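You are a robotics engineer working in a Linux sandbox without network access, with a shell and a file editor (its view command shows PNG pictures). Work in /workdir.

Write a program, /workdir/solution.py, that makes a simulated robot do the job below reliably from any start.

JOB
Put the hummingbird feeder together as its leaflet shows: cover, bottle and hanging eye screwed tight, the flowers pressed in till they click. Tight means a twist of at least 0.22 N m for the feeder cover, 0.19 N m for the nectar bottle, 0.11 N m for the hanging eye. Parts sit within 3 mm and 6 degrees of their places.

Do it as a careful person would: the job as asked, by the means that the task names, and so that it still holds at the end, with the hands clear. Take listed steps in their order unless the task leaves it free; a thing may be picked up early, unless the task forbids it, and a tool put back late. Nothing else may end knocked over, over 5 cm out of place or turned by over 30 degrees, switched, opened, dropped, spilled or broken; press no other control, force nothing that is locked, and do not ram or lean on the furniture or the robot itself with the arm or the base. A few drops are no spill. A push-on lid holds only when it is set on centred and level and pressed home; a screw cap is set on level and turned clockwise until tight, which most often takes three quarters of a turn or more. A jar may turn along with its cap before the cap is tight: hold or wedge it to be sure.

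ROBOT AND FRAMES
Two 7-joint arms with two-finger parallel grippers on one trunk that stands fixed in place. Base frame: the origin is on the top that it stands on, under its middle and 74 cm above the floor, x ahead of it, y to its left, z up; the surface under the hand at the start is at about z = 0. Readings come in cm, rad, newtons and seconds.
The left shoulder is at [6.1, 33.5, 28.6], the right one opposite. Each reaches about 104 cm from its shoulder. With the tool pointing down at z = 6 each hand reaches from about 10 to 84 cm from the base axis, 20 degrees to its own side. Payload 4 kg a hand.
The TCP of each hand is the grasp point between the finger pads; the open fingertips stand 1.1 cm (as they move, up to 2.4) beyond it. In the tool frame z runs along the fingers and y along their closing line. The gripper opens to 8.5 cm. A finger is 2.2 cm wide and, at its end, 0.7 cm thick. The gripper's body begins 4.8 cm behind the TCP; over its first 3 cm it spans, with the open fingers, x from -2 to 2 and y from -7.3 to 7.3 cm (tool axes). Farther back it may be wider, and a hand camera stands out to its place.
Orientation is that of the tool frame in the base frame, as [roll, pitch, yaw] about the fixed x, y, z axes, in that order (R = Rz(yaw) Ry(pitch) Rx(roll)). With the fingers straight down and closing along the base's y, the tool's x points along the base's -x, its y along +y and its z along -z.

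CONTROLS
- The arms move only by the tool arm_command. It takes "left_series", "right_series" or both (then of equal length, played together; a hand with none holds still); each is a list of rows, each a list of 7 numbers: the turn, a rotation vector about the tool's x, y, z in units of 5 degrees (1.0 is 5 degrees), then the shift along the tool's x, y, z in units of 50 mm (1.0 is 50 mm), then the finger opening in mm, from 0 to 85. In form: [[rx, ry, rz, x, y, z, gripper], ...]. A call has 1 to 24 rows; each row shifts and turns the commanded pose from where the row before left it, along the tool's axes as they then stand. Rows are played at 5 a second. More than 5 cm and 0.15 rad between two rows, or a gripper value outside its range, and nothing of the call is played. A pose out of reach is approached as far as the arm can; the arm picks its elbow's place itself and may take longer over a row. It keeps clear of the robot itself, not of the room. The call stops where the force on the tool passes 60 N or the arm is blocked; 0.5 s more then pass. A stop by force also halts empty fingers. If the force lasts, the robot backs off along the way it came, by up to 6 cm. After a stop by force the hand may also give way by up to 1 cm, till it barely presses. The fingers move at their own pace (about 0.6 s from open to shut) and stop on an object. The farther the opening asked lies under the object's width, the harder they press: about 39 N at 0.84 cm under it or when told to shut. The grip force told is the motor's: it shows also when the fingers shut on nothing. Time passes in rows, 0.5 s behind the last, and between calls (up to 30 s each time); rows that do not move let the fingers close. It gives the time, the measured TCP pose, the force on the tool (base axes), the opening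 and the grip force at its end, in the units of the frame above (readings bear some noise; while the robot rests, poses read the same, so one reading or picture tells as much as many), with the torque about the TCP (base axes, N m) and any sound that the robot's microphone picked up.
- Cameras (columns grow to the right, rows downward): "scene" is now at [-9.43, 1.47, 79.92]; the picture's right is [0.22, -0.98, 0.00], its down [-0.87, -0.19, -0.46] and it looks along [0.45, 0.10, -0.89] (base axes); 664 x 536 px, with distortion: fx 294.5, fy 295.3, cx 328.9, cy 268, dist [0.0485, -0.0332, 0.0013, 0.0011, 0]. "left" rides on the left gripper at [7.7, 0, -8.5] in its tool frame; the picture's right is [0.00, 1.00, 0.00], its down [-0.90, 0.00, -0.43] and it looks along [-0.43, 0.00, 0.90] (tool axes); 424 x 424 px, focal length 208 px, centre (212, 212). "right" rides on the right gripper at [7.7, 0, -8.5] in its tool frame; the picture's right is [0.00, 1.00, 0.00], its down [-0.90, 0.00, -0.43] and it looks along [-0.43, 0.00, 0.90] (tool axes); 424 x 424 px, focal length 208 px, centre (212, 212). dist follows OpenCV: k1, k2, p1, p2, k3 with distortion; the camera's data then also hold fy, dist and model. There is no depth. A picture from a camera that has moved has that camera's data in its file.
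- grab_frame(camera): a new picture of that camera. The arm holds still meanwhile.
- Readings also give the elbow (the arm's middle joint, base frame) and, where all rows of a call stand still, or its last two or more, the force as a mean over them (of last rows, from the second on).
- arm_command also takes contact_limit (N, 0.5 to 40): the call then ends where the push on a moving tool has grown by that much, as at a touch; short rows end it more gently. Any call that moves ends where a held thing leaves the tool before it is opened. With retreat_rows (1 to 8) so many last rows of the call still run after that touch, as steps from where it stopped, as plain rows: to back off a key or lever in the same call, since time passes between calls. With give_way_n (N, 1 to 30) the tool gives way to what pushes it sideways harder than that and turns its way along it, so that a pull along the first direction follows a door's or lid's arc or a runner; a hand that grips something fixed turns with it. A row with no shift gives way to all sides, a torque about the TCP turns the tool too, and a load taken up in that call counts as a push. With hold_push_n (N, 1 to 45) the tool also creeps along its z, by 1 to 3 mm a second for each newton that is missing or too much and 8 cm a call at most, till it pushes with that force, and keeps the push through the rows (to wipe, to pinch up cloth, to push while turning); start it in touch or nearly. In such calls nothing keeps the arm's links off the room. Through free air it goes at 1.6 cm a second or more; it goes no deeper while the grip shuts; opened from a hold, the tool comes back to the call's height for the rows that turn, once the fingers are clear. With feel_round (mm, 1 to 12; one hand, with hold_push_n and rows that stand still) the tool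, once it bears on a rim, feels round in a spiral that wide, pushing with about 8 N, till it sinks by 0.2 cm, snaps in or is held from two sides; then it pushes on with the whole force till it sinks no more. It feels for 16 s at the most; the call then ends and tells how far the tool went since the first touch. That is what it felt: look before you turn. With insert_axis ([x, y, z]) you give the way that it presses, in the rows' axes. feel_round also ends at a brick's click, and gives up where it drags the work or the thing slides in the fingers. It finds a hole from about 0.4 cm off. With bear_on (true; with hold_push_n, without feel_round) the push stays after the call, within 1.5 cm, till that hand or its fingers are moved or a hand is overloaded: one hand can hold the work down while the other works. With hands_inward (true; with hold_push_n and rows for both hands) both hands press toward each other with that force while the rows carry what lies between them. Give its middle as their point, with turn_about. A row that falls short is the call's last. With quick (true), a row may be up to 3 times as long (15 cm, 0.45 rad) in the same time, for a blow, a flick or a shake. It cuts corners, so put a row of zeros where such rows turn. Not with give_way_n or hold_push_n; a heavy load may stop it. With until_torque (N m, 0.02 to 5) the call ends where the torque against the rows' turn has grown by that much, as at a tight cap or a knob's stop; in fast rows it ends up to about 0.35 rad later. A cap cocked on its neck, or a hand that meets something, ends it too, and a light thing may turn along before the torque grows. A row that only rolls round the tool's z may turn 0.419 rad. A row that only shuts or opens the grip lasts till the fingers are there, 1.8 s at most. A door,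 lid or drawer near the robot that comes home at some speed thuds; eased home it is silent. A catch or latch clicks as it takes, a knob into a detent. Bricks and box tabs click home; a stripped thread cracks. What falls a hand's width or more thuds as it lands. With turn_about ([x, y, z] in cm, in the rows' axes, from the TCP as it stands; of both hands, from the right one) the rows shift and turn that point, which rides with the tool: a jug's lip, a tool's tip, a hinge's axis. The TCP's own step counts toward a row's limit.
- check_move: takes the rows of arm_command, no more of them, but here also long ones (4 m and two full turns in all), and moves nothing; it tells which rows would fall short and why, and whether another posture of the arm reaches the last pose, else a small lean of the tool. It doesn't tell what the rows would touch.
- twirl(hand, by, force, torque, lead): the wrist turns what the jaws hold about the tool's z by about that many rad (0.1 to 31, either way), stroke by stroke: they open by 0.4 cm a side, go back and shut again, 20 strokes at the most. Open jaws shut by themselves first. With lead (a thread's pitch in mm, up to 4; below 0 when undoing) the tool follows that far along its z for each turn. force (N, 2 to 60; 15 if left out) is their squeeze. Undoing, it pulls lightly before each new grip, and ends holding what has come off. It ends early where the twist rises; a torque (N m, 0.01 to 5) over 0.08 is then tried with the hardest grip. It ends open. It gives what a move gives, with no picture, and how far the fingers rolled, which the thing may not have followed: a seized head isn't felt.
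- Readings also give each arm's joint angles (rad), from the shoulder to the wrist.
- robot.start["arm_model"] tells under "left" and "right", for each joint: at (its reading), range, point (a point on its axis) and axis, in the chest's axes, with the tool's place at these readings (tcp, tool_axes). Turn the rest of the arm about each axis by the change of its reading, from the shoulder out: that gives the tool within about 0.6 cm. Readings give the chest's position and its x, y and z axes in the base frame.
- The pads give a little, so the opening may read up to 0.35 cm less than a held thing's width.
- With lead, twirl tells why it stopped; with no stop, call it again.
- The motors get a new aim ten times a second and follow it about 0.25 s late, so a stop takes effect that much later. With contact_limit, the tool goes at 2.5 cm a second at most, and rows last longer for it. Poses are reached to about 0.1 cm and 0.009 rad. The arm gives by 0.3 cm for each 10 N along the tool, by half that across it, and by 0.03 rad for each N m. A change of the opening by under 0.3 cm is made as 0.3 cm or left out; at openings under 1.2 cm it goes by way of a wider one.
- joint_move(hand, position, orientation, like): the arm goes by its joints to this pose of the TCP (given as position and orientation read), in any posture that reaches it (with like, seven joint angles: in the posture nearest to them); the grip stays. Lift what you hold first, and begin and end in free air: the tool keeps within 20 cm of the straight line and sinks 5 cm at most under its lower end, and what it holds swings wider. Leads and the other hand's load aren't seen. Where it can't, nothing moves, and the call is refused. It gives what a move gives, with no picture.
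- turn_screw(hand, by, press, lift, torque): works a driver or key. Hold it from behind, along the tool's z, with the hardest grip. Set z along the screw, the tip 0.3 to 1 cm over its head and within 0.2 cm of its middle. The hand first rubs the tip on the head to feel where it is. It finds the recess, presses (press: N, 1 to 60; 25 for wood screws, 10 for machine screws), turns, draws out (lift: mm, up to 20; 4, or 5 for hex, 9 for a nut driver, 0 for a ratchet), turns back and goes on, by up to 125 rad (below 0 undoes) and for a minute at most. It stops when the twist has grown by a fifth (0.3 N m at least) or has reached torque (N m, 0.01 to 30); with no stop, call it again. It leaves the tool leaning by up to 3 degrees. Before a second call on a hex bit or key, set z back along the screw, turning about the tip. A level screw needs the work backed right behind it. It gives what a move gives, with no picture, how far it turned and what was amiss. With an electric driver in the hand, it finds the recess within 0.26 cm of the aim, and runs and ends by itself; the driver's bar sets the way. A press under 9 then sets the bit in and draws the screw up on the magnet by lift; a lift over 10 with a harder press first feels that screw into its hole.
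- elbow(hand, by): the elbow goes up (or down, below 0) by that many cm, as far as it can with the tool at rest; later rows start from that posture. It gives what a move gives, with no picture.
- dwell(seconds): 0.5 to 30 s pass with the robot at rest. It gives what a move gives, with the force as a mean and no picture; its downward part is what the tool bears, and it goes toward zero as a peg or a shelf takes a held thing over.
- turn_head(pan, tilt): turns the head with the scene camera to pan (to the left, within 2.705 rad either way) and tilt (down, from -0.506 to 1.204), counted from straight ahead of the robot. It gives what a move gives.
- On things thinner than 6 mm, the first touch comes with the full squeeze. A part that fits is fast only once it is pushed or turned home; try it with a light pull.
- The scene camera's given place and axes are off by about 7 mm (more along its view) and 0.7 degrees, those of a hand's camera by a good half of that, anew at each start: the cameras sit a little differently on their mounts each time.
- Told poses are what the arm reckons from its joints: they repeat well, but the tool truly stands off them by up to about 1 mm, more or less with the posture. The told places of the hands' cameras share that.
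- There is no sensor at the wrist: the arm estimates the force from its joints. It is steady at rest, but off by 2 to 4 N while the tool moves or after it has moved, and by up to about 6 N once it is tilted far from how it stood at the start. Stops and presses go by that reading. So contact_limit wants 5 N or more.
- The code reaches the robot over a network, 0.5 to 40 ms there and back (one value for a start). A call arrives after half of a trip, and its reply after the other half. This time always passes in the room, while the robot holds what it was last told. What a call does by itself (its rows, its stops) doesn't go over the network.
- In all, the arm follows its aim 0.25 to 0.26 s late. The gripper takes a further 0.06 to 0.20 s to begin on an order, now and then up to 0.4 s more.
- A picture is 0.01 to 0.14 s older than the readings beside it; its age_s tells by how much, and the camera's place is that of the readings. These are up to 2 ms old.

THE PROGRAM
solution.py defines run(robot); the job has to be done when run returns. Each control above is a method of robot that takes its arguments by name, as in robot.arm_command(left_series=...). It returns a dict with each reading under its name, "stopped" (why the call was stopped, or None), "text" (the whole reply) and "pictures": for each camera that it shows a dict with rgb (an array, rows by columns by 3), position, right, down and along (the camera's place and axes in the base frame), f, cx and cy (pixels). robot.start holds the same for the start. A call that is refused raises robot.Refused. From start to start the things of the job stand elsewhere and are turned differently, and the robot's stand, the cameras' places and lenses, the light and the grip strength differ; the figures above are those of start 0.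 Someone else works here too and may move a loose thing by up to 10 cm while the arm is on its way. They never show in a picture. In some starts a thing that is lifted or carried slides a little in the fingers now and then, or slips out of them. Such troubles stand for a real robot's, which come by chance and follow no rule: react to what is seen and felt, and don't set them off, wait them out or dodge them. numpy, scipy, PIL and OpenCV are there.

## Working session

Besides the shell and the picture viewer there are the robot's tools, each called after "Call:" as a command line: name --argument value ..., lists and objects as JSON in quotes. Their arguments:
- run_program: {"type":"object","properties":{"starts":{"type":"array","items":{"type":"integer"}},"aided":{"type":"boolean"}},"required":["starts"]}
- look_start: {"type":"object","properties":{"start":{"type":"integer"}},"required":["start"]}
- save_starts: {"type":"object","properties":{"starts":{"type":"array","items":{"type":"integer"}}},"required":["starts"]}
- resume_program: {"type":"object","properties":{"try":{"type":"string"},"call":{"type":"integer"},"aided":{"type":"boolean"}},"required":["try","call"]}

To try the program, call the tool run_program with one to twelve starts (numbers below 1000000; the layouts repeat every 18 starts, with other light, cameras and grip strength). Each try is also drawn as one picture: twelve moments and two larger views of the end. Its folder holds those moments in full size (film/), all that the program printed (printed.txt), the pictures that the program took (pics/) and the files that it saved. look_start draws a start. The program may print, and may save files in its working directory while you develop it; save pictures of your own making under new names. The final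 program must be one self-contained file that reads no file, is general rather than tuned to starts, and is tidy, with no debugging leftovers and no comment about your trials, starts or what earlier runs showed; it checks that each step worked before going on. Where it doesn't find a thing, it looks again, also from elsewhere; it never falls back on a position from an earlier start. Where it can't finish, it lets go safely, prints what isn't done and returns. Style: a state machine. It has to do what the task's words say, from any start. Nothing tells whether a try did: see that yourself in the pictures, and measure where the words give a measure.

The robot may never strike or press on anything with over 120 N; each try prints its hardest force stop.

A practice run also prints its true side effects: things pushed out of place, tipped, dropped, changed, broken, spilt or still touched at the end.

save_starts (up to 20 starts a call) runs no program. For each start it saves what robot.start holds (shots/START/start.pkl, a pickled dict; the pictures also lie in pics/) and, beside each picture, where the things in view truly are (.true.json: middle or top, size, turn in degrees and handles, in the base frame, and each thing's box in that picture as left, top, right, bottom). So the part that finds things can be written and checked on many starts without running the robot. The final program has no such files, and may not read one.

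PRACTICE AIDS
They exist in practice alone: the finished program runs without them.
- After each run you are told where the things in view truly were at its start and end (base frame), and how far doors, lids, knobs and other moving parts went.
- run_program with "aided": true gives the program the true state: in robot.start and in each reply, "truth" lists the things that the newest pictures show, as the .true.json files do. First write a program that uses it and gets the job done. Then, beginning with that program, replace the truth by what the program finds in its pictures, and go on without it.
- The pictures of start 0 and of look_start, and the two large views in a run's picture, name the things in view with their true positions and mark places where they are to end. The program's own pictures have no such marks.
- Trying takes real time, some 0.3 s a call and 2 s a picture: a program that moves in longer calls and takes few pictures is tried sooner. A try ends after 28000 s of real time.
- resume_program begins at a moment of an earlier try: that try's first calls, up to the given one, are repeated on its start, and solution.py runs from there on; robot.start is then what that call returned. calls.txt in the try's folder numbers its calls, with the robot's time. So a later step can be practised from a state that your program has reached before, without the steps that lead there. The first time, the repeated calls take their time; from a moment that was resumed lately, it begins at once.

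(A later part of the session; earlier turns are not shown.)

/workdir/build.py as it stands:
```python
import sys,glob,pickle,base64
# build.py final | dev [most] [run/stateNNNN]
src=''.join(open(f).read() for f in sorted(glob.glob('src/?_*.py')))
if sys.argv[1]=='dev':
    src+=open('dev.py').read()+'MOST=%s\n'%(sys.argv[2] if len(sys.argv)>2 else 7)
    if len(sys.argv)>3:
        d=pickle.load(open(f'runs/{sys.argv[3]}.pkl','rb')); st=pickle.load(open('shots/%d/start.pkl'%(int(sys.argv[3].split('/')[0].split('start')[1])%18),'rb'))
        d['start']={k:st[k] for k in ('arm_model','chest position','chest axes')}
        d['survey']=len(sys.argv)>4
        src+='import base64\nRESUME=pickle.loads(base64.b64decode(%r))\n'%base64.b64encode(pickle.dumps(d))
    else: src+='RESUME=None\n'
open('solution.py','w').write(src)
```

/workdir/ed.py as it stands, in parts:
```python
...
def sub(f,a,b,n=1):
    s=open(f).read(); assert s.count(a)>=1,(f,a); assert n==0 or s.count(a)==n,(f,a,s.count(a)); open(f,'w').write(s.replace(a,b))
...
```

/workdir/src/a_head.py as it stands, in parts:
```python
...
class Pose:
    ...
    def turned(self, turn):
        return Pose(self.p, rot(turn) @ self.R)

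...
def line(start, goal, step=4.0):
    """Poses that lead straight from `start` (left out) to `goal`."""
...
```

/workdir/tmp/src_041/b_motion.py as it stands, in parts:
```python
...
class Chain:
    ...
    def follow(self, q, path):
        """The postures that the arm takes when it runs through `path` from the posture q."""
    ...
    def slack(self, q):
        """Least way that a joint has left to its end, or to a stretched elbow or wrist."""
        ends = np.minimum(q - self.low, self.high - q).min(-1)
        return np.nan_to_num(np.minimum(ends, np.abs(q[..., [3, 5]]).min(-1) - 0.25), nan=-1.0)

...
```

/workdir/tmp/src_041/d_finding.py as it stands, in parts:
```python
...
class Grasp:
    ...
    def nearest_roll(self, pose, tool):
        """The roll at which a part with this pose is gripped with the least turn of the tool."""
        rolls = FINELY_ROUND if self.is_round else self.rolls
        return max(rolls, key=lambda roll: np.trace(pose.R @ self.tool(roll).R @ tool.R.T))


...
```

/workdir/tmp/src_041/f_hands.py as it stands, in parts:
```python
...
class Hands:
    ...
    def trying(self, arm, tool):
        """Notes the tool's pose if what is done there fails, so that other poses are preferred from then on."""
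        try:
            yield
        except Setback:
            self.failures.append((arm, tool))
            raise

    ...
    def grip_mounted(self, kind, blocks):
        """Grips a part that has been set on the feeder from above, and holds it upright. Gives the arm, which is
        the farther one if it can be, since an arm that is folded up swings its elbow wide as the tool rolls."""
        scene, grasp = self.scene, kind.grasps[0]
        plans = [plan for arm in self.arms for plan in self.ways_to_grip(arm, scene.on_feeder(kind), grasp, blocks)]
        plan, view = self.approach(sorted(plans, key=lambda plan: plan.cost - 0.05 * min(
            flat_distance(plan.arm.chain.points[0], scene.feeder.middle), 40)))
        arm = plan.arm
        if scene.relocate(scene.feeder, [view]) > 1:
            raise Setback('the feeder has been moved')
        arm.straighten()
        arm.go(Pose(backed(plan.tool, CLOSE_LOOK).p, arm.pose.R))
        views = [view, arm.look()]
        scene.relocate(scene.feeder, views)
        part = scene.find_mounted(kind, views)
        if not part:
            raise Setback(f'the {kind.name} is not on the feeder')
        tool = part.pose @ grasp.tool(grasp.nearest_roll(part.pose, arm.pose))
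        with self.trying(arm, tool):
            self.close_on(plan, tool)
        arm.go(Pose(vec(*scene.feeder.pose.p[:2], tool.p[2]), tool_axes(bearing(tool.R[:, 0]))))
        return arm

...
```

```bash
cd /workdir && ./lg.sh 041 137 680 790 220; cat src/e_scene.py
```

```text
[680 1052s] plan right hanging eye tilt -1.57 h 0.80 cost 2.12 tool z [ 0.1 0.18 -0.98] to feeder
[680 1052s] seen eye [36.73 29.93 1.6 ] lean 101 moved 0.65 score 0.82
[682 1054s] seen eye [36.73 29.93 1.59] lean 101 moved 0.03 score 0.83
[687 1059s] gap 1.60
[689 1060s] held eye [36.7 29.98 7.01] lean 100 ch [ 0.01 -0.01 0.01] 0.3d 
[697 1074s] held eye [23.49 11.34 28.23] lean 0 ch [0. 0.01 0.01] 0.2d 
[697 1074s] seen feeder [26.26 8.54 2.69] lean 1 moved 0.15 score 0.64
[699 1075s] held eye [26.18 8.66 25.64] lean 0 ch [ 0. 0.01 -0.03] 0.0d 
[699 1075s] seen feeder [26.26 8.6 2.7 ] lean 0 moved 0.05 score 0.65
[705 1082s] lowered [-0.07] at [ 0.14 -0.03 -0.07] tool z [-0.5 0.87 -0. ]
[707 1084s] step: screw the hanging eye tight
[711 1089s] plan right hanging eye tilt 0.00 h 3.30 cost 0.07 tool z [ 0. -0.01 -1. ] to
[711 1089s] seen feeder [26.18 8.71 2.6 ] lean 0 moved 0.13 score 0.63
[713 1090s] seen feeder [26.18 8.7 2.59] lean 0 moved 0.06 score 0.66
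[713 1090s] on feeder eye [26.21 8.76 23.12] lean 1 share 0.81
[717 1097s] ! right hand out of reach, approached as far as the arm can: row 5 (row 5: the arm would meet the robot's body; short by 0.3 cm and 0.0 rad)
[718 1098s] ! right hand out of reach, approached as far as the arm can: row 1 (row 1: the arm would meet the robot's body; short by 1.1 cm and 0.0 rad)
[719 1098s] ! right hand out of reach, approached as far as the arm can: row 1 (row 1: the arm would meet the robot's body; short by 1.1 cm and 0.0 rad)
[720 1099s] ! right hand out of reach, approached as far as the arm can: row 1 (row 1: the arm would meet the robot's body; short by 1.1 cm and 0.0 rad)
[721 1100s] ! right hand out of reach, approached as far as the arm can: row 1 (row 1: the arm would meet the robot's body; short by 1.1 cm and 0.0 rad)
[722 1101s] ! right hand out of reach, approached as far as the arm can: row 1 (row 1: the arm would meet the robot's body; short by 0.8 cm and 0.0 rad)
[723 1101s] ! right hand out of reach, approached as far as the arm can: row 1 (row 1: the arm would meet the robot's body; short by 0.8 cm and 0.0 rad)
[724 1102s] ! right hand out of reach, approached as far as the arm can: row 1 (row 1: the arm would meet the robot's body; short by 0.5 cm and 0.0 rad)
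[725 1103s] ! right hand out of reach, approached as far as the arm can: row 1 (row 1: the arm would meet the robot's body; short by 0.5 cm and 0.0 rad)
[726 1104s] ! right hand out of reach, approached as far as the arm can: row 1 (row 1: the arm would meet the robot's body; short by 0.5 cm and 0.0 rad)
[726 1104s] setback: the right arm is held up
[726 1104s] step: recover
[728 1106s] step: look the table over
[762 1177s] seen feeder [26.21 8.65 2.61] lean 0 moved 0.06 score 0.72
[762 1177s] on feeder eye [26.3 8.62 23.17] lean 0 share 0.65
[762 1177s] read ['perch ring', 'feeder cover', 'nectar bottle', 'ant moat', 'hanging eye'] {2: True, 3: True, 0: True, 4: True, 1: True}
[762 1177s] step: screw the hanging eye tight
[770 1192s] plan right hanging eye tilt 0.00 h 3.30 cost 0.36 tool z [-0.01 0. -1. ] to
[770 1192s] seen feeder [26.17 8.72 2.61] lean 0 moved 0.08 score 0.67
[773 1196s] seen feeder [26.16 8.71 2.6 ] lean 0 moved 0.03 score 0.69
[773 1196s] on feeder eye [26.25 8.64 23.19] lean 0 share 0.76
[779 1203s] gap 0.64
[781 1208s] push 8.00 rows 9 d [ 0.03 0.05 -0.02] F [2.1 2.2 8.1] Tz 0.06 
[782 1209s] room 0.30 of 4.49 q [ 1.44 0.42 0.47 1.52 -0.19 1.24 -2.61] slack [ 0.17 -1. ] free [ 58.91 34.1 29.48 54.18 -11.27] other [-0.37 -0.03 0.6 1.84 0.02 1.32 -2.48]
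[787 1221s] push 8.00 rows 11 d [-0.01 0.22 -0.03] F [ 0.9 -0.1 8.2] Tz 0.01 
[788 1222s] room 0.30 of 3.89 q [ 0.9 0.43 -0.33 1.5 0.15 1.23 -2.47] slack [0.31 0.04] free [ 1.69 4.92 27.09 19.68 20.1 ] other [-0.37 -0.03 0.6 1.84 0.02 1.32 -2.48]
# ---------------------------------------------------------------- the feeder and what lies about

@dataclass(frozen=True)
class Mouth:
    """How a part goes into its place: how much higher it stops if it misses, how much higher it may stop and
    still be in, and how far off to the side it may be."""
    entry: float = 0.0
    proud: float = np.inf
    play: float = 0.0


@dataclass
class Joint:
    """Where a part sits on the feeder: the height of its foot over the basin's when it is set on and when it is
    home, the turns that take it home, and the share of its contour that pictures have to confirm there."""
    set_on: float
    home: float
    mouth: Mouth
    turns: float = 0.0
    least_share: float = 0.42


JOINTS = {RING: Joint(0.6, 0.6, Mouth(2.8, 0.2, 0.1)),
          COVER: Joint(2.9, 2.4, Mouth(0.5, 0.28, 0.14), 1.0, 0.62),
          FLOWER: Joint(2.6, 2.6, Mouth(1.2, 0.9, 0.3)),
          BOTTLE: Joint(4.55, 3.85, Mouth(1.25, 0.7, 0.14), 2.3),
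          MOAT: Joint(17.1, 17.1, Mouth(3.45, 1.0, 0.13)),
          EYE: Joint(19.9, 19.3, Mouth(0.65, 0.36, 0.12), 6.0, 0.3)}
STACK = RING, COVER, BOTTLE, MOAT, EYE


@dataclass(eq=False)
class Seat:
    """A place to put a part: a point of its axis (`anchor`) goes to `offset` in the carrier's frame.
    `tolls` tell for each heading of a lying part how hard it is to go on from there."""
    carrier: Part
    offset: np.ndarray
    mouth: Mouth = Mouth()
    lean: float = 0.0
    anchor: float = 0.0
    hole: int = None
    tolls: np.ndarray = (0.0,)

    @property
    def azimuths(self):
        return ALL_ROUND + (0 if self.hole is None else bearing(self.carrier.pose.R @ self.offset))

    def toll(self, pose):
        return self.tolls[round(bearing(pose.axis) / TURN * len(self.tolls)) % len(self.tolls)]

    def pose(self, angle):
        """The pose of a part that lies here with its top toward this angle."""
        R = rot(UP * (angle + np.pi / 2)) @ rot([self.lean, 0, 0])
        return Pose(self.carrier.pose.place(self.offset) - R[:, 2] * self.anchor, R)

    def tool(self, held, azimuth):
        """The tool's pose that puts a part here which has the pose `held` in the tool's frame."""
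        spin = rot(UP * np.pi / 2 * (abs(held.axis[1]) > 0.7))
        tilt = np.arctan2(spin[0] @ held.axis, -held.axis[2])
        R = tool_axes(azimuth, tilt - np.sign(tilt) * self.lean) @ spin
        if self.lean == 0:
            R = rot(np.cross(R @ held.axis, UP)) @ R
        return Pose(self.carrier.pose.place(self.offset) - R @ held.place(UP * self.anchor), R)


class Scene:
    """What is known of the things on the table. `mounted` tells for each kind of part on the feeder how many
    turns it has been given, `flowers` for each filled hole whether its flower is pressed home."""

    def __init__(self):
        self.table = None
        self.feeder = None
        self.mounted = {}
        self.tight = set()
        self.flowers = {}
        self.loose = []

    def blocks(self, without=None):
        if self.feeder is None:
            return [block((30, 0), 18, (40, 90))] + [block((58 + z / 2, 0), z + 7, (10, 90)) for z in (14, 21)]
        parts = [self.feeder, self.table.holder, *self.table.sleeves, *self.loose]
        parts += [self.on_feeder(FLOWER, hole) for hole in self.flowers]
        return self.table.blocks + [b for part in parts if part is not without for b in part.blocks]

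    def things(self, near, without=None):
        """What else may show in a picture of this place."""
        parts = [self.feeder, self.table.holder, *self.table.sleeves, *self.loose]
        return [part.thing for part in parts
                if part is not without and flat_distance(part.middle, near) < 9 + part.kind.radius + part.middle[2]]

    def upper_works(self):
        """The feeder without its red parts, beside or on which something may lie."""
        pieces = [(colour, points) for colour, points in self.feeder.kind.shape if colour != RED]
        return [([(HIDDEN, np.zeros((3, 3)))] + pieces, self.feeder.pose)]

    def height(self, kind):
        joint = JOINTS[kind]
        turns = joint.turns if kind in self.tight else self.mounted.get(kind, 0)
        return np.interp(turns, (0, joint.turns), (joint.set_on, joint.home))

    def seat(self, kind, hole=None):
        beside = 0 if hole is None else heading(HOLE_ANGLES[hole]) * HOLE_RING
        return Seat(self.feeder, UP * self.height(kind) + beside, JOINTS[kind].mouth, hole=hole)

    def on_feeder(self, kind, hole=None):
        return Part(kind, self.feeder.pose @ Pose(self.seat(kind, hole).offset, np.eye(3)))

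    def feeder_kind(self, without=None):
        """The basin with what is on it so far."""
        shape, profile = list(BASIN_SHAPE), list(BASIN.profile)
        lid = sum((HOLE_SHAPES[hole] for hole in range(5) if hole not in self.flowers), LID_SHAPE)
        bottle = [(HIDDEN, points) for _, points in GLASS_SHAPE] + CAP_SHAPE + STUD_SHAPE * (MOAT not in self.mounted)
        for kind, pieces in zip(STACK, (HOOPS_SHAPE, lid, bottle, MOAT_SHAPE, [(HIDDEN, EYE_SHAPE[0][1])])):
            if kind in self.mounted and kind is not without:
                shape += shifted(pieces, UP * self.height(kind))
                profile += [(self.height(kind) + top, radius) for top, radius in kind.profile]
        for hole in self.flowers if without is not FLOWER else ():
            shape += shifted(BLOSSOM_SHAPE, self.seat(FLOWER, hole).offset)
        turns = np.arange(40) * TURN / 40 if 0 < len(self.flowers) < 5 else FIFTH_ROUND
        rest = Rest(0, 2, 2, (0, max(radius for _, radius in profile)), turns if COVER in self.mounted else (0.0,))
        return Kind('feeder', shape, RED, sorted(profile), [rest], (), 0.25, 1, (RED,))

    def mount(self, kind, turns=0.0):
        """Notes that the part is on the feeder and has been given so many turns, or with None that it is not."""
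        self.mounted = {other: given for other, given in {**self.mounted, kind: turns}.items() if given is not None}
        self.feeder.kind = self.feeder_kind()

    def plant(self, hole, pressed):
        """Notes that the hole holds a flower, or with None that it does not."""
        self.flowers = {other: state for other, state in {**self.flowers, hole: pressed}.items() if state is not None}
        self.feeder.kind = self.feeder_kind()

    def relocate(self, part, views):
        """Brings the pose of a part, the feeder or a fixture up to date; tells how far it is seen to have moved."""
        others, turns = self.things(part.middle, part), [0.0]
        enough = max(9 * part.kind.radius, 15)
        views = [view for view in views if len(view.contour([part.thing, *others])[0]) > enough]
        if not views:
            return 0.0
        if part is self.feeder:
            turns = wrap(np.array(part.kind.rests[0].turns), TURN if 0 < len(self.flowers) < 5 else TURN / 5)
        turn = max(turns, key=lambda turn: likeness((part.kind.shape, part.pose.turned(UP * turn)), views, others)
                   - 0.02 * abs(turn))
        found = measure(Part(part.kind, part.pose.turned(UP * turn)), views, self.table, others)
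        found.score = min(found.score, likeness(found.thing, views[-1:], others, part.kind.marks, unseen=1))
        known, rivals = [other for other in [self.feeder, *self.loose] if other is not part], []
        if found.credit < CONVINCING and len(part.kind.rests) > 1:
            rivals += search(part.kind, views, self.table, known, around(found.middle, 0.7 * part.kind.length + 2), 1,
                             self.table.support(found.middle, part.kind), self.upper_works())
        if found.score < max(part.kind.least_score, 0.6 * part.score) and part.kind not in (HOLDER, SLEEVE):
            rivals += search(part.kind, views[-1:], self.table, known, around(part.middle, 20), 3)
        for rival in distinct(rivals)[:1]:
            found = rival if rival.credit > found.credit + 0.1 and rival.score > part.kind.least_score else found
        if found.score < DOUBTFUL * part.kind.least_score:
            raise Setback(f'the {part.kind.name} is not where it was')
        moved = np.linalg.norm(found.middle - part.middle) + 2 * np.linalg.norm(found.pose.axis - part.pose.axis)
        part.pose, part.score = found.pose, found.score
        return moved

    def find_mounted(self, kind, views):
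        """The part as the views show it in its seat, or None if it isn't there."""
        guess, others = self.on_feeder(kind).pose, [(self.feeder_kind(kind).shape, self.feeder.pose)]
        shape = CAP_SHAPE if kind is BOTTLE else kind.shape
        guesses = [guess.turned(UP * turn) for turn in ((0.0,) if kind is COVER else kind.rests[0].turns)]
        guess = max(guesses, key=lambda pose: likeness((shape, pose), views, others))
        pose, share = fit(shape, guess, [0.06, 0.06, 0.2, 0.015, 0.015, 0.3], views, others)
        return Part(kind, pose, share) if share > JOINTS[kind].least_share else None

    def stands_over(self, part, height):
        """Whether the part is clearly higher on the feeder than this."""
        return part.pose.p[2] - self.feeder.pose.p[2] > height + 0.3

    def read_feeder(self, views):
        """Corrects what is noted of the feeder: its top part may have fallen off, or the next one into its seat.
        Of the loose parts it keeps only one that has got stuck on its way down."""
        self.relocate(self.feeder, views)
        self.loose = []
        for kind in STACK[max(len(self.mounted) - 1, 0):len(self.mounted) + 1]:
            if kind not in self.tight:
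                part, turns = self.find_mounted(kind, views), self.mounted.get(kind, 0.0)
                if part and not turns and self.stands_over(part, JOINTS[kind].set_on):
                    self.loose.append(part)
                self.mount(kind, turns if part and not self.loose else None)
            if kind not in self.tight and (kind not in self.mounted or JOINTS[kind].turns):
                break
        others = [(self.feeder_kind(FLOWER).shape, self.feeder.pose)]
        for hole in [hole for hole in range(5) if COVER in self.tight and not self.flowers.get(hole)]:
            blossom = BLOSSOM_SHAPE, self.on_feeder(FLOWER, hole).pose
            seen = [view.contrast([blossom, *others]).get(YELLOW, (0, 0)) for view in views]
            shown = [contrast for contrast, pixels in seen if pixels > 20]
            if shown:
                self.plant(hole, False if max(shown) > 0.1 else None)

    def find_feeder(self, views):
        self.table = Table(views)
        feeders = search(self.feeder.kind, views, self.table, [], around(self.feeder.middle, 18), 3)
        if not feeders:
            raise Setback('the feeder is not in sight')
        self.feeder.pose = min(feeders, key=lambda found: flat_distance(found.middle, self.feeder.middle)).pose

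    def missing(self, kind):
        """How many parts of this kind are still to go on the feeder and have not been seen clearly."""
        wanted = 5 - len(self.flowers) if kind is FLOWER else int(kind not in self.mounted)
        return wanted - sum(part.kind is kind and part.score > kind.least_score for part in self.loose)

    def take_stock(self, views):
        """Looks for the missing parts; tells whether all have been seen clearly by now."""
        if COVER in self.tight:
            self.table.deck = self.on_feeder(COVER).pose.place(UP * COVER.profile[0][0])
        for kind in filter(self.missing, (*STACK, FLOWER)):
            doubtful = [part for part in self.loose if part.kind is kind and part.score <= kind.least_score]
            known, count = [part for part in self.loose if part not in doubtful], self.missing(kind)
            found = search(kind, views, self.table, [self.feeder, *known], self.table.area, 5 + 2 * count)
            if COVER in self.tight and kind in (FLOWER, EYE):
                for floor, reach in ((self.table.deck[2], COVER.radius), (BOARD_TOP + 0.5, RING.radius + 1)):
                    found += search(kind, views, self.table, [self.feeder, *known], around(self.feeder.middle, reach),
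                                    2, floor, self.upper_works())
            self.loose = known + distinct(found + doubtful)[:count]
        return not any(map(self.missing, (*STACK, FLOWER)))

    def shows_well(self, part):
        """Whether the part is seen as exactly as its seat demands; brass stands out only against the board."""
        ends = part.pose.place([0 * UP, part.kind.length * UP])
        return part.kind is not EYE or all(self.table.support(end, EYE) == BOARD_TOP for end in ends)

    def in_way_of_ring(self):
        return [part for part in self.loose if part.kind is not RING
                and flat_distance(part.pose.place(part.kind.rims), self.feeder.middle).min() < RING.radius + 0.3]

    def stands(self, part):
        """Seats away from the feeder in which a part of this kind stands upright."""
        if part.kind is BOTTLE:
            return [Seat(self.table.holder, 0 * UP, Mouth(1.5, 0.8, 0.25))]
        if part.kind is FLOWER:
            return [Seat(sleeve, SLEEVE_FLOOR * UP, Mouth(1.1, 0.6, 0.12)) for sleeve in self.table.sleeves[1:] if all(
                flat_distance(other.middle, sleeve.middle) > (1 if other is part else other.kind.radius + 2.5)
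                for other in [self.feeder, *self.loose])]
        return self.free_spots(part, part.kind.rests[0])

    def beds(self, part):
        """Seats in which a part of this kind lies on its side."""
        return [seat for rest in part.kind.rests if 0.5 < rest.lean < 2.5 for seat in self.free_spots(part, rest)]

    def free_spots(self, part, rest):
        """The roomiest places on the board, for the part at this rest."""
        board, kind = self.table.board, part.kind
        grid = corners(np.arange(-8, 7, 2), np.arange(-26, 27, 2), (0,))
        blocks = [b for b in self.blocks(part) if b[5] > BOARD_TOP] + [block(self.feeder.middle, 9, radius=9)]
        spheres = np.c_[board.place(grid) + [0, 0, 0.1], np.zeros(len(grid))][:, None]
        room = np.minimum(clearance(spheres + [0, 0, 99, 0], [(*b[:5], 200) for b in blocks]),
                          (BOARD_HALF - np.abs(grid[:, :2])).min(1))
        room -= max(kind.radius, np.sin(rest.lean) * kind.length / 2)
        spots = []
        while len(spots) < 4 and room.max() > (2.5 if spots else 0.5):
            spots.append(grid[room.argmax()])
            room[flat_distance(grid, spots[-1]) < 10] = 0
        anchor = kind.length / 2 if rest.lean else 0
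        height = rest.height + (anchor - rest.anchor) * np.cos(rest.lean) + 0.25
        return [Seat(Part(None, board), spot + UP * height, lean=rest.lean, anchor=anchor) for spot in spots]
```

```bash
cd /workdir && cat src/d_finding.py
```

```text
# ---------------------------------------------------------------- the parts

@dataclass
class Rest:
    """A way in which a part can lie: its lean, a point on its axis and that point's height over the support,
    the inner and outer radius of the patch of colour that it then shows, and the turns worth trying."""
    lean: float
    anchor: float
    height: float
    band: tuple
    turns: np.ndarray = (0.0,)

    def pose(self, spot, support, turn):
        R = rot(UP * turn) @ rot([self.lean, 0, 0])
        return Pose(vec(*spot[:2], support + self.height) - R[:, 2] * self.anchor, R)


DOUBTFUL = 0.7
CONVINCING = 0.62
FIFTH_ROUND = np.arange(8) * TURN / 40
ALL_ROUND = np.arange(24) * TURN / 24
FINELY_ROUND = np.arange(360) * TURN / 360


@dataclass(eq=False)
class Grasp:
    """A way to hold a part: at `height` on its axis, with the tool tilted from that axis, rolled round it and
    spun round its own. The point held lies `depth` behind the fingertips, `aside` of the pads' middle and
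    `outward` of the axis."""
    height: float
    width: float
    opening: float
    tilt: float
    depth: float
    aside: float = 0.0
    cost: float = 0.0
    rolls: np.ndarray = tuple(ALL_ROUND)
    outward: float = 0.0
    spin: float = 0.0
    margin: float = 0.1

    @property
    def is_round(self):
        return len(self.rolls) >= len(ALL_ROUND)

    @property
    def release(self):
        return min(self.opening, self.width + 1.2)

    @property
    def cramped(self):
        """The same grasp for a narrow place: the fingers open less, and their tips may graze."""
        rolls = FINELY_ROUND[::5] if self.is_round else self.rolls
        return replace(self, opening=min(self.opening, self.width + 0.8), rolls=rolls, margin=-0.2)

    def tool(self, roll):
        """The tool's pose in the part's frame."""
        R = tool_axes(roll, self.tilt) @ rot(UP * self.spin)
        return Pose(UP * self.height + R @ [self.aside, self.outward, self.depth - finger_tip(self.width)], R)

    def nearest_roll(self, pose, tool):
        """The roll at which a part with this pose is gripped with the least turn of the tool."""
        rolls = FINELY_ROUND if self.is_round else self.rolls
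        return max(rolls, key=lambda roll: np.trace(pose.R @ self.tool(roll).R @ tool.R.T))


def both_ways(height, width, opening, *ways):
    """Grasps from rows of tilt, depth, aside and cost, with the camera on the high side or on the low side."""
    return [Grasp(height, width, opening, sign * tilt, depth, sign * aside, cost + 0.1 * (sign < 0))
            for tilt, depth, aside, cost in ways for sign in ((1, -1) if tilt else (1,))]


@dataclass(eq=False)
class Kind:
    """A kind of part. `profile` holds the top and the radius of each of its sections; it is taken to rest askew
    where that explains a share of its contour greater by `steadiness`; `marks` are the colours it is known by."""
    name: str
    shape: list
    colour: int
    profile: list
    rests: list
    grasps: list = ()
    least_score: float = 0.35
    steadiness: float = 0.08
    marks: tuple = range(HIDDEN)

    @property
    def length(self):
        return self.profile[-1][0]

    @property
    def radius(self):
        return max(radius for _, radius in self.profile)

    @property
    def rims(self):
        """Points on the part's outside, in its own frame."""
        lows = [0] + [top for top, _ in self.profile]
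        return np.vstack([heading(ALL_ROUND[::2]) * radius + UP * z for low, (top, radius) in zip(lows, self.profile)
                          for z in np.linspace(low, top, 2 + int((top - low) / 4))])


BASIN = Kind('nectar basin', BASIN_SHAPE, RED, [(0.6, 6.3), (3.4, 5.7)], [Rest(0, 2, 2, (0, 6.3))], steadiness=1)
RING = Kind('perch ring', RING_SHAPE, RED, [(1, 8.5)], [Rest(0, 0.7, 0.7, (5.7, 8.5), FIFTH_ROUND)],
            [Grasp(0.6, 0.72, 1.4, 0, 0.25, rolls=HOLE_ANGLES + TURN / 10 + side * np.pi / 2, outward=side * 8.15)
             for side in (1, -1)])
COVER = Kind('feeder cover', COVER_SHAPE, RED, [(1.4, 6.25), (3.4, 2.1)], [Rest(0, 1.2, 1.2, (0, 6.3), FIFTH_ROUND)],
             both_ways(2.6, 4.2, 6, (0, 0.85, 0, 0), (0.35, 0.6, 0.3, 2)))
FLOWER = Kind('flower', FLOWER_SHAPE, YELLOW, [(1.15, 0.35), (2.4, 1.25)],
              [Rest(0, 2.3, 2.3, (0, 0.6)), Rest(1.07, 0.6, 0.58, (0, 0.6), ALL_ROUND),
               Rest(np.pi / 2, 0.6, 1.2, (0, 0.6), ALL_ROUND), Rest(np.pi, 0.5, 1.9, (0, 0.6))],
              both_ways(1.98, 2.45, 3.7, (0, 0.45, 0, 0), (0.3, 0.4, 0.6, 0.3), (0.55, 0.36, 0.68, 0.6),
                        (0.8, 0.33, 0.68, 1), (0.85, 0.35, -0.2, 1.5), (1.1, 0.45, 0, 1.5), (1.35, 0.6, 0, 2),
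                        (1.57, 0.7, 0, 2), (1.95, 0.5, 0.2, 2.5), (2.35, 0.3, 0, 3))
              + both_ways(0.4, 0.68, 2, (2.35, 0.28, -0.35, 3.2)), 0.3, 0.15)
BOTTLE = Kind('nectar bottle', BOTTLE_SHAPE, RED, [(2.2, 1.55), (13.25, 2.88), (16.7, 0.3)],
              [Rest(0, 13, 13, (0, 2.9)), Rest(np.pi / 2, 12.65, 2.85, (0, 1.2), ALL_ROUND)],
              both_ways(12.65, 5.75, 7.6, (0, 1.8, 0, 0))
              + [grasp for height, cost in ((8.2, 1), (6.6, 1.2), (10, 1.4)) for grasp in both_ways(
                  height, 5.65, 7.2, (1.1, 0.9, 0, cost), (1.33, 0.9, 0, cost + 0.1), (1.57, 0.9, 0, cost + 0.2))
                 + both_ways(height, 5.65, 7.2, (1.9, 0.9, 0, cost + 0.8))], 0.17)
MOAT = Kind('ant moat', MOAT_SHAPE, RED, [(2.2, 2.7)],
            [Rest(0, 1.6, 1.6, (0, 2.7)), Rest(1.48, 1.1, 2.6, (0, 2), ALL_ROUND), Rest(np.pi, 1.1, 1.1, (0, 2.7))],
            both_ways(1.5, 5.35, 6.8, (0, 0.9, 0, 0), (0.35, 0.8, 0.2, 0.4), (0.75, 0.7, 0.3, 1), (1.0, 0.7, 0.3, 1.5),
                      (1.57, 0.9, 0, 2)) + both_ways(0.8, 5.1, 6.8, (2.35, 0.6, 0, 2.5)))
EYE = Kind('hanging eye', EYE_SHAPE, BRASS, [(1.9, 0.8), (4.8, 1.5)],
           [Rest(0, 2.4, 2.4, (0, 1.5), ALL_ROUND[:12]), Rest(1.76, 2.4, 0.7, (0, 2), ALL_ROUND)],
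           [Grasp(3.3, 0.63, 4.2, tilt, 0.9 - abs(tilt), cost=abs(tilt), rolls=(0, np.pi)) for tilt in (0, 0.4, -0.4)]
           + both_ways(0.8, 1.58, 3.2, (1.57, 0.6, 0, 1), (1.4, 0.45, -0.1, 1.1), (1.76, 0.6, 0, 1.2),
                       (1.57, 0.4, 0, 1.5), (2.0, 0.35, 0, 2), (1.15, 0.3, -0.33, 2.2))
           + [Grasp(2.33, 4.62, 5.8, tilt, 0.68, aside, 3 + abs(aside) / 2, FINELY_ROUND[::5], spin=spin)
              for tilt, aside, spin in product((1.5, 1.76), (0, 0.4, -0.4, 0.8, -0.8), (1.57, -1.57))], 0.5)
SLEEVE_FLOOR = 0.2
HOLDER = Kind('holder', HOLDER_SHAPE, WHITE, [(1.5, 2.1)], [Rest(0, 1.5, 1.5, (1.6, 2.2))], (), 0.15, 1)
SLEEVE = Kind('sleeve', SLEEVE_SHAPE, WHITE, [(1.3, 0.95)], [Rest(0, 1.3, 1.3, (0, 0.9))], (), 0.15, 1)


@dataclass(eq=False)
class Part:
    """A part where it was seen, and how well the pictures agreed with that."""
    kind: Kind
    pose: Pose
    score: float = 0.0

    @property
    def middle(self):
        return self.pose.place(UP * self.kind.length / 2)

    @property
    def credit(self):
        """The score, less something if the part would lie tipped, and more if it would have to lean on a thing."""
        askew = min(abs(rest.lean - self.pose.lean) for rest in self.kind.rests) > 0.3
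        return self.score * (0.8 if askew else 1) - 0.03 * self.pose.lean

    @property
    def thing(self):
        return self.kind.shape, self.pose

    @property
    def blocks(self):
        """Upright cylinders that cover the part."""
        blocks, low, slope = [], 0, np.sin(self.pose.lean)
        for top, radius in self.kind.profile:
            steps = np.linspace(low, top, 2 + int((top - low) * slope / radius))
            blocks += [block(point, point[2] + radius * slope, radius=radius)
                       for point in self.pose.place(np.outer(steps, UP))]
            low = top
        return blocks


# ---------------------------------------------------------------- finding things

def mosaic(views, colour, xs, ys, height, known=()):
    """How well the level plane at this height matches the colour, where no known thing hides it."""
    grid = np.stack([*np.meshgrid(xs, ys, indexing='ij'), np.full((len(xs), len(ys)), height)], -1)
    total, count = np.zeros((2, len(xs), len(ys)))
    for view in views:
        pixels = view.project(grid)
        hidden = cv2.dilate((view.paint(known)[0] > 0).astype(np.float32), np.ones((3, 3)))
        seen = view.inside(pixels) * (1 - sample(hidden, pixels))
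        total, count = total + seen * sample(view.colours[colour], pixels), count + seen
    return total / np.maximum(count, 1)


def spots(views, colour, band, height, area, known):
    """The places at which a round patch or a band of the colour stands out, the clearest first."""
    cell = 0.25
    xs, ys = (np.arange(low, high, cell) for low, high in zip(*area))
    steps = np.arange(-int((band[1] + 1.6) / cell), int((band[1] + 1.6) / cell) + 1) * cell
    radii = np.hypot(*np.meshgrid(steps, steps))
    patch = (radii >= band[0]) & (radii <= band[1])
    border = ((radii > band[1] + 0.5) & (radii < band[1] + 1.6)) | (radii < band[0] - 0.7)
    response = cv2.filter2D(mosaic(views, colour, xs, ys, height, known), -1,
                            patch / patch.sum() - border / border.sum(), borderType=cv2.BORDER_CONSTANT)
    peaks = np.argwhere((response >= cv2.dilate(response, np.ones((9, 9)))) & (response > 0.06))
    return [vec(xs[i], ys[j]) for i, j in sorted(peaks, key=lambda peak: -response[tuple(peak)])]


def clearest(views, part, count):
    """The views that show most of the part."""
    def worth(view):
        pixels = view.project(part.pose.place(part.kind.rims))
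        columns, rows = np.clip(pixels, 0, view.size - 1).astype(int).T
        in_sight = np.mean(view.inside(pixels) & ~view.blind[rows, columns])
        return in_sight ** 2 / np.linalg.norm(view.pose.p - part.middle)
    return [view for view in sorted(views, key=worth, reverse=True)[:count] if worth(view) > 0.003]


def likeness(thing, views, others=(), marks=range(HIDDEN), unseen=0.0):
    """How well the views show the thing's colours where they should be: 1 is perfect."""
    results = [view.contrast([thing, *others]) for view in views]
    means = [np.average([result[colour][0] for result in results if colour in result],
                        weights=[result[colour][1] for result in results if colour in result])
             for colour in marks if any(colour in result for result in results)]
    return (np.mean(means) + np.min(means)) / 2 if means else unseen


# Zones beside and behind the board that hold other things: middle from the board's, top, half the size.
KEEP_OUT = [((0, 50), 11.5, (19, 13.3)), ((8, -47.3), 3.6, (11.5, 9.2)), ((-11.9, -44), 3.3, (4.6, 6.5)),
            ((62, -8), 17, (30, 41)), ((62, -8), 42, (21, 41))]


class Table:
    """The board, what is fixed on it, and the zones round it that the arms keep out of."""

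    def __init__(self, views):
        xs, ys = np.arange(0, 75, 0.25), np.arange(-50, 75, 0.25)
        teal = mosaic(views, TEAL, xs, ys, BOARD_TOP)
        inner, outer = (cv2.boxFilter(teal, -1, tuple((8 * (BOARD_HALF[::-1] + rim) + 1).astype(int)), normalize=False,
                                      borderType=cv2.BORDER_CONSTANT) for rim in (0, 1))
        i, j = np.unravel_index((2 * inner - outer).argmax(), teal.shape)
        self.board, share = fit(BOARD_SHAPE, Pose(vec(xs[i], ys[j], BOARD_TOP), np.eye(3)), [1, 1, *[1e-3] * 4], views)
        if share < 0.05:
            raise Setback('the board is not in sight')
        self.leaflet, _ = fit(LEAFLET_SHAPE, self.board.moved(vec(17.7, 0, -BOARD_TOP)), [0.1, 3, *[1e-3] * 4], views,
                              reaches=(30, 20, 10, 5, 3))
        self.holder = Part(HOLDER, self.board.moved(vec(11.5, -30, 0)))
        self.sleeves = [Part(SLEEVE, self.board.moved(vec(-7.05, 12.5 + 5 * k, 0))) for k in range(5)]
        self.deck = None
        x, y = self.board.p[:2]
        self.area = (0, y - 46), (x + 32, y + 46)
        self.surroundings = [block((x + ahead, y + left), top, half) for (ahead, left), top, half in KEEP_OUT]
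        self.surroundings += [block(self.leaflet.p + [low / 2 + 10, 0, 0], top, (10, 21))
                              for low, top in pairwise((0, 1.5, 3, 4.5, 6, 8, 10, 12, 15, 18, 21, 24, 27))]
        peg = block((x + 2.5, y - 31), 2.5, radius=0.3)
        self.blocks = self.surroundings + [block((x, y), BOARD_TOP, BOARD_HALF), peg]

    def support(self, point, kind=None):
        """The height of what bears a part at this point; `deck` is the middle of the mounted cover's top."""
        if kind in (FLOWER, MOAT, EYE) and self.deck is not None and flat_distance(point, self.deck) < COVER.radius:
            return self.deck[2]
        if kind is FLOWER and any(flat_distance(point, sleeve.middle) < 0.5 for sleeve in self.sleeves):
            return BOARD_TOP + SLEEVE_FLOOR
        return BOARD_TOP if (np.abs(point[:2] - self.board.p[:2]) < BOARD_HALF).all() else TABLE_TOP

    def is_open(self, spot):
        return clearance(np.array([[*spot[:2], 1.0, 0.0]]), self.surroundings) > 0


def measure(part, views, table, others=(), reaches=(8, 5, 3, 2)):
    """Fits the part near its pose; it is taken to rest flat wherever the pictures agree with that."""
    kind = part.kind
    rest = min(kind.rests, key=lambda rest: abs(rest.lean - part.pose.lean))
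    shape, to_anchor = shifted(kind.shape, -UP * rest.anchor), Pose(UP * rest.anchor, np.eye(3))
    start = part.pose @ to_anchor
    across = np.cross(UP, start.axis) if 0.5 < rest.lean < 2.5 else start.R[:, 0]
    flat = rest.pose(start.p, table.support(start.p, kind), bearing(across)) @ to_anchor
    firm_spread, tips = [2, 2, 0.03, 0.005, 0.005, 0.5], kind.steadiness < 1
    loose, share = fit(shape, flat, [2, 2, 0.6, 0.2, 0.2, 0.5] if tips else firm_spread, views, others,
                       start if tips else flat, reaches=reaches)
    flat = Pose(vec(*loose.p[:2], table.support(loose.p, kind) + rest.height), flat.R)
    firm, firm_share = fit(shape, flat, firm_spread, views, others, loose, reaches=(4, 3, 2))
    if share < firm_share + kind.steadiness * (1 if np.linalg.norm(loose.axis - firm.axis) > 0.1 else 2):
        loose, share = firm, firm_share
    sunk = TABLE_TOP - min(loose.place(points)[:, 2].min() for _, points in shape)
    sight = views[-1].pose.p - loose.p
    pose = loose.moved(sight * max(sunk, 0) / max(sight[2], 5)) @ to_anchor.inverse()
    return Part(kind, pose, likeness((kind.shape, pose), views, others, kind.marks) * (0.5 + share / 2))


def search(kind, views, table, known, area, count=6, floor=0.6, scenery=None):
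    """The parts of this kind that the views show in the area, resting at about the height `floor`, the clearest
    first. They are not looked for where the `scenery` shows, which is the known parts unless it is given."""
    found, scenery = [], (scenery or [part.thing for part in known]) + [(LEAFLET_SHAPE, table.leaflet)]
    for rest in kind.rests:
        height = floor + rest.height + 0.5 * kind.radius * np.sin(rest.lean)
        for spot in list(filter(table.is_open, spots(views, kind.colour, rest.band, height, area, scenery)))[:count]:
            guesses = [Part(kind, rest.pose(spot, table.support(spot, kind), turn)) for turn in rest.turns]
            near = clearest(views, guesses[0], 3)
            others = [part.thing for part in known if flat_distance(part.middle, spot) < 22]
            guesses.sort(key=lambda guess: -likeness(guess.thing, near[:2], others))
            found += [measure(guess, near, table, others) for guess in guesses[:2] if near]
    return distinct([part for part in found if part.score > DOUBTFUL * kind.least_score])


def distinct(finds):
    """The finds, the clearest first, without those that lie where a clearer one does."""
    finds = sorted(finds, key=lambda part: -part.credit)
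    return [part for k, part in enumerate(finds)
            if all(flat_distance(part.middle, better.middle) > 1.5 * part.kind.radius for better in finds[:k])]


def around(point, reach):
    return point[:2] - reach, point[:2] + reach
```

```bash
cd /workdir && cat ed.py && cat > e.py <<'EOF'
from ed import *
sub(F,"""        tool = part.pose @ grasp.tool(grasp.nearest_roll(part.pose, arm.pose))
        with self.trying(arm, tool):
""","""        tool = part.pose @ grasp.tool(grasp.nearest_roll(part.pose, arm.pose))
        if not grasp.is_round and arm.chain.slack(arm.chain.follow(arm.joints, line(arm.pose, tool))).min() < 0.05:
            tool = tool.turned(tool.axis * np.pi)
        with self.trying(arm, tool):
""")
EOF
python3 e.py && ls runs/041_start137/state07* && python3 build.py dev 7 041_start137/state0707 && python3 -c "import solution" && sed -n '705,710p' runs/041_start137/calls.txt | cut -c1-150
```

```text
A,B,C,D,E,F,G=['src/'+x for x in 'a_head.py b_motion.py c_vision.py d_finding.py e_scene.py f_hands.py g_job.py'.split()]
def sub(f,a,b,n=1):
    s=open(f).read(); assert s.count(a)>=1,(f,a); assert n==0 or s.count(a)==n,(f,a,s.count(a)); open(f,'w').write(s.replace(a,b))
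def cut(f,a,b,new):
    s=open(f).read(); i=s.index(a); j=s.index(b,i) if b else len(s); open(f,'w').write(s[:i]+new+s[j:])
runs/041_start137/state0707.pkl
runs/041_start137/state0762.pkl
705 1081.9 s arm_command
706 1082.8 s arm_command
707 1084.0 s arm_command
708 1084.4 s check_move
709 1088.7 s arm_command
710 1088.7 s check_move
```

Call:
resume_program --try "041_start137" --call 707

```text
start 137: the program ran to its end; ended at 1295 s after 109 calls; force stops 0; side effects: none; picture: runs/042_start137/film.png
truly, at the start (base frame, cm): perch ring middle [37.5, 29.5, 1.4], turned -90.0 degrees; ant moat middle [33.9, -17.2, 2.0], turned -90.0 degrees; feeder cover middle [22.5, -16.6, 2.6], turned -82.0 degrees; feeding flower middle [14.4, 9.1, 2.1], turned 167.0 degrees; feeding flower middle [15.7, 32.5, 2.1], turned 131.0 degrees; feeding flower middle [15.5, -4.9, 2.1], turned -60.0 degrees; feeding flower middle [12.2, 25.8, 1.2], turned -89.0 degrees; feeding flower middle [18.9, 39.3, 2.1], turned 133.0 degrees; nectar bottle middle [46.3, -18.8, 3.7], turned 74.0 degrees; hanging eye middle [48.8, -26.3, 0.9], turned -9.0 degrees; hummingbird feeder leaflet middle [58.3, 6.0, 13.3], turned -90.0 degrees; teal board middle [30.9, 6.0, 1.3], turned -90.0 degrees; nectar basin middle [26.4, 8.5, 2.6], turned -90.0 degrees; orange t-shirt middle [36.9, 53.2, 3.8], its own corners (two of the hem, then the upper outer ends) [[35.4, 51.2, 0.5], [36.2, 56.3, 0.6], [33.4, 61.6, 0.5], [42.0, 48.6, 0.5]], the middle of its top edge [36.5, 55.8, 7.4], 18% lying open; wash basket middle [31.9, 54.0, 2.8], turned -90.0 degrees; dryer ball middle [19.7, 49.5, 3.2], turned -90.0 degrees
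truly, at the end (base frame, cm): perch ring middle [26.4, 9.1, 2.0], turned -60.0 degrees; ant moat middle [26.6, 9.0, 19.1], turned -109.0 degrees; feeder cover middle [26.5, 9.1, 5.0], turned -94.0 degrees; feeding flower middle [25.5, 13.2, 4.7], turned 157.0 degrees; feeding flower middle [29.8, 6.3, 4.7], turned 113.0 degrees; feeding flower middle [22.2, 9.3, 4.7], turned -121.0 degrees; feeding flower middle [24.9, 5.1, 4.7], turned -71.0 degrees; nectar bottle middle [26.5, 9.1, 13.1], turned 69.0 degrees; hanging eye middle [26.5, 9.1, 22.6], turned 154.0 degrees; dryer ball middle [19.7, 49.5, 3.2], turned -90.0 degrees; orange t-shirt middle [36.9, 53.2, 3.8], its own corners (two of the hem, then the upper outer ends) [[35.4, 51.2, 0.5], [36.2, 56.3, 0.6], [33.4, 61.6, 0.5], [42.0, 48.6, 0.5]], the middle of its top edge [36.5, 55.8, 7.4], 18% lying open; wash basket middle [31.9, 54.0, 2.8], turned -90.0 degrees; folded teal t-shirt middle [39.0, -41.3, 3.1], turned -89.0 degrees; wooden tray middle [19.0, -38.0, 1.6], turned -90.0 degrees; folded blue t-shirt middle [38.8, -41.0, 1.0], turned -91.0 degrees
truly, parts that move: press lever turns from -85 (shut) to 13 (open) degrees: -85 at the start, -85 to -85 on the way, -85 at the end
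[816 1295s] the feeder is put together
```

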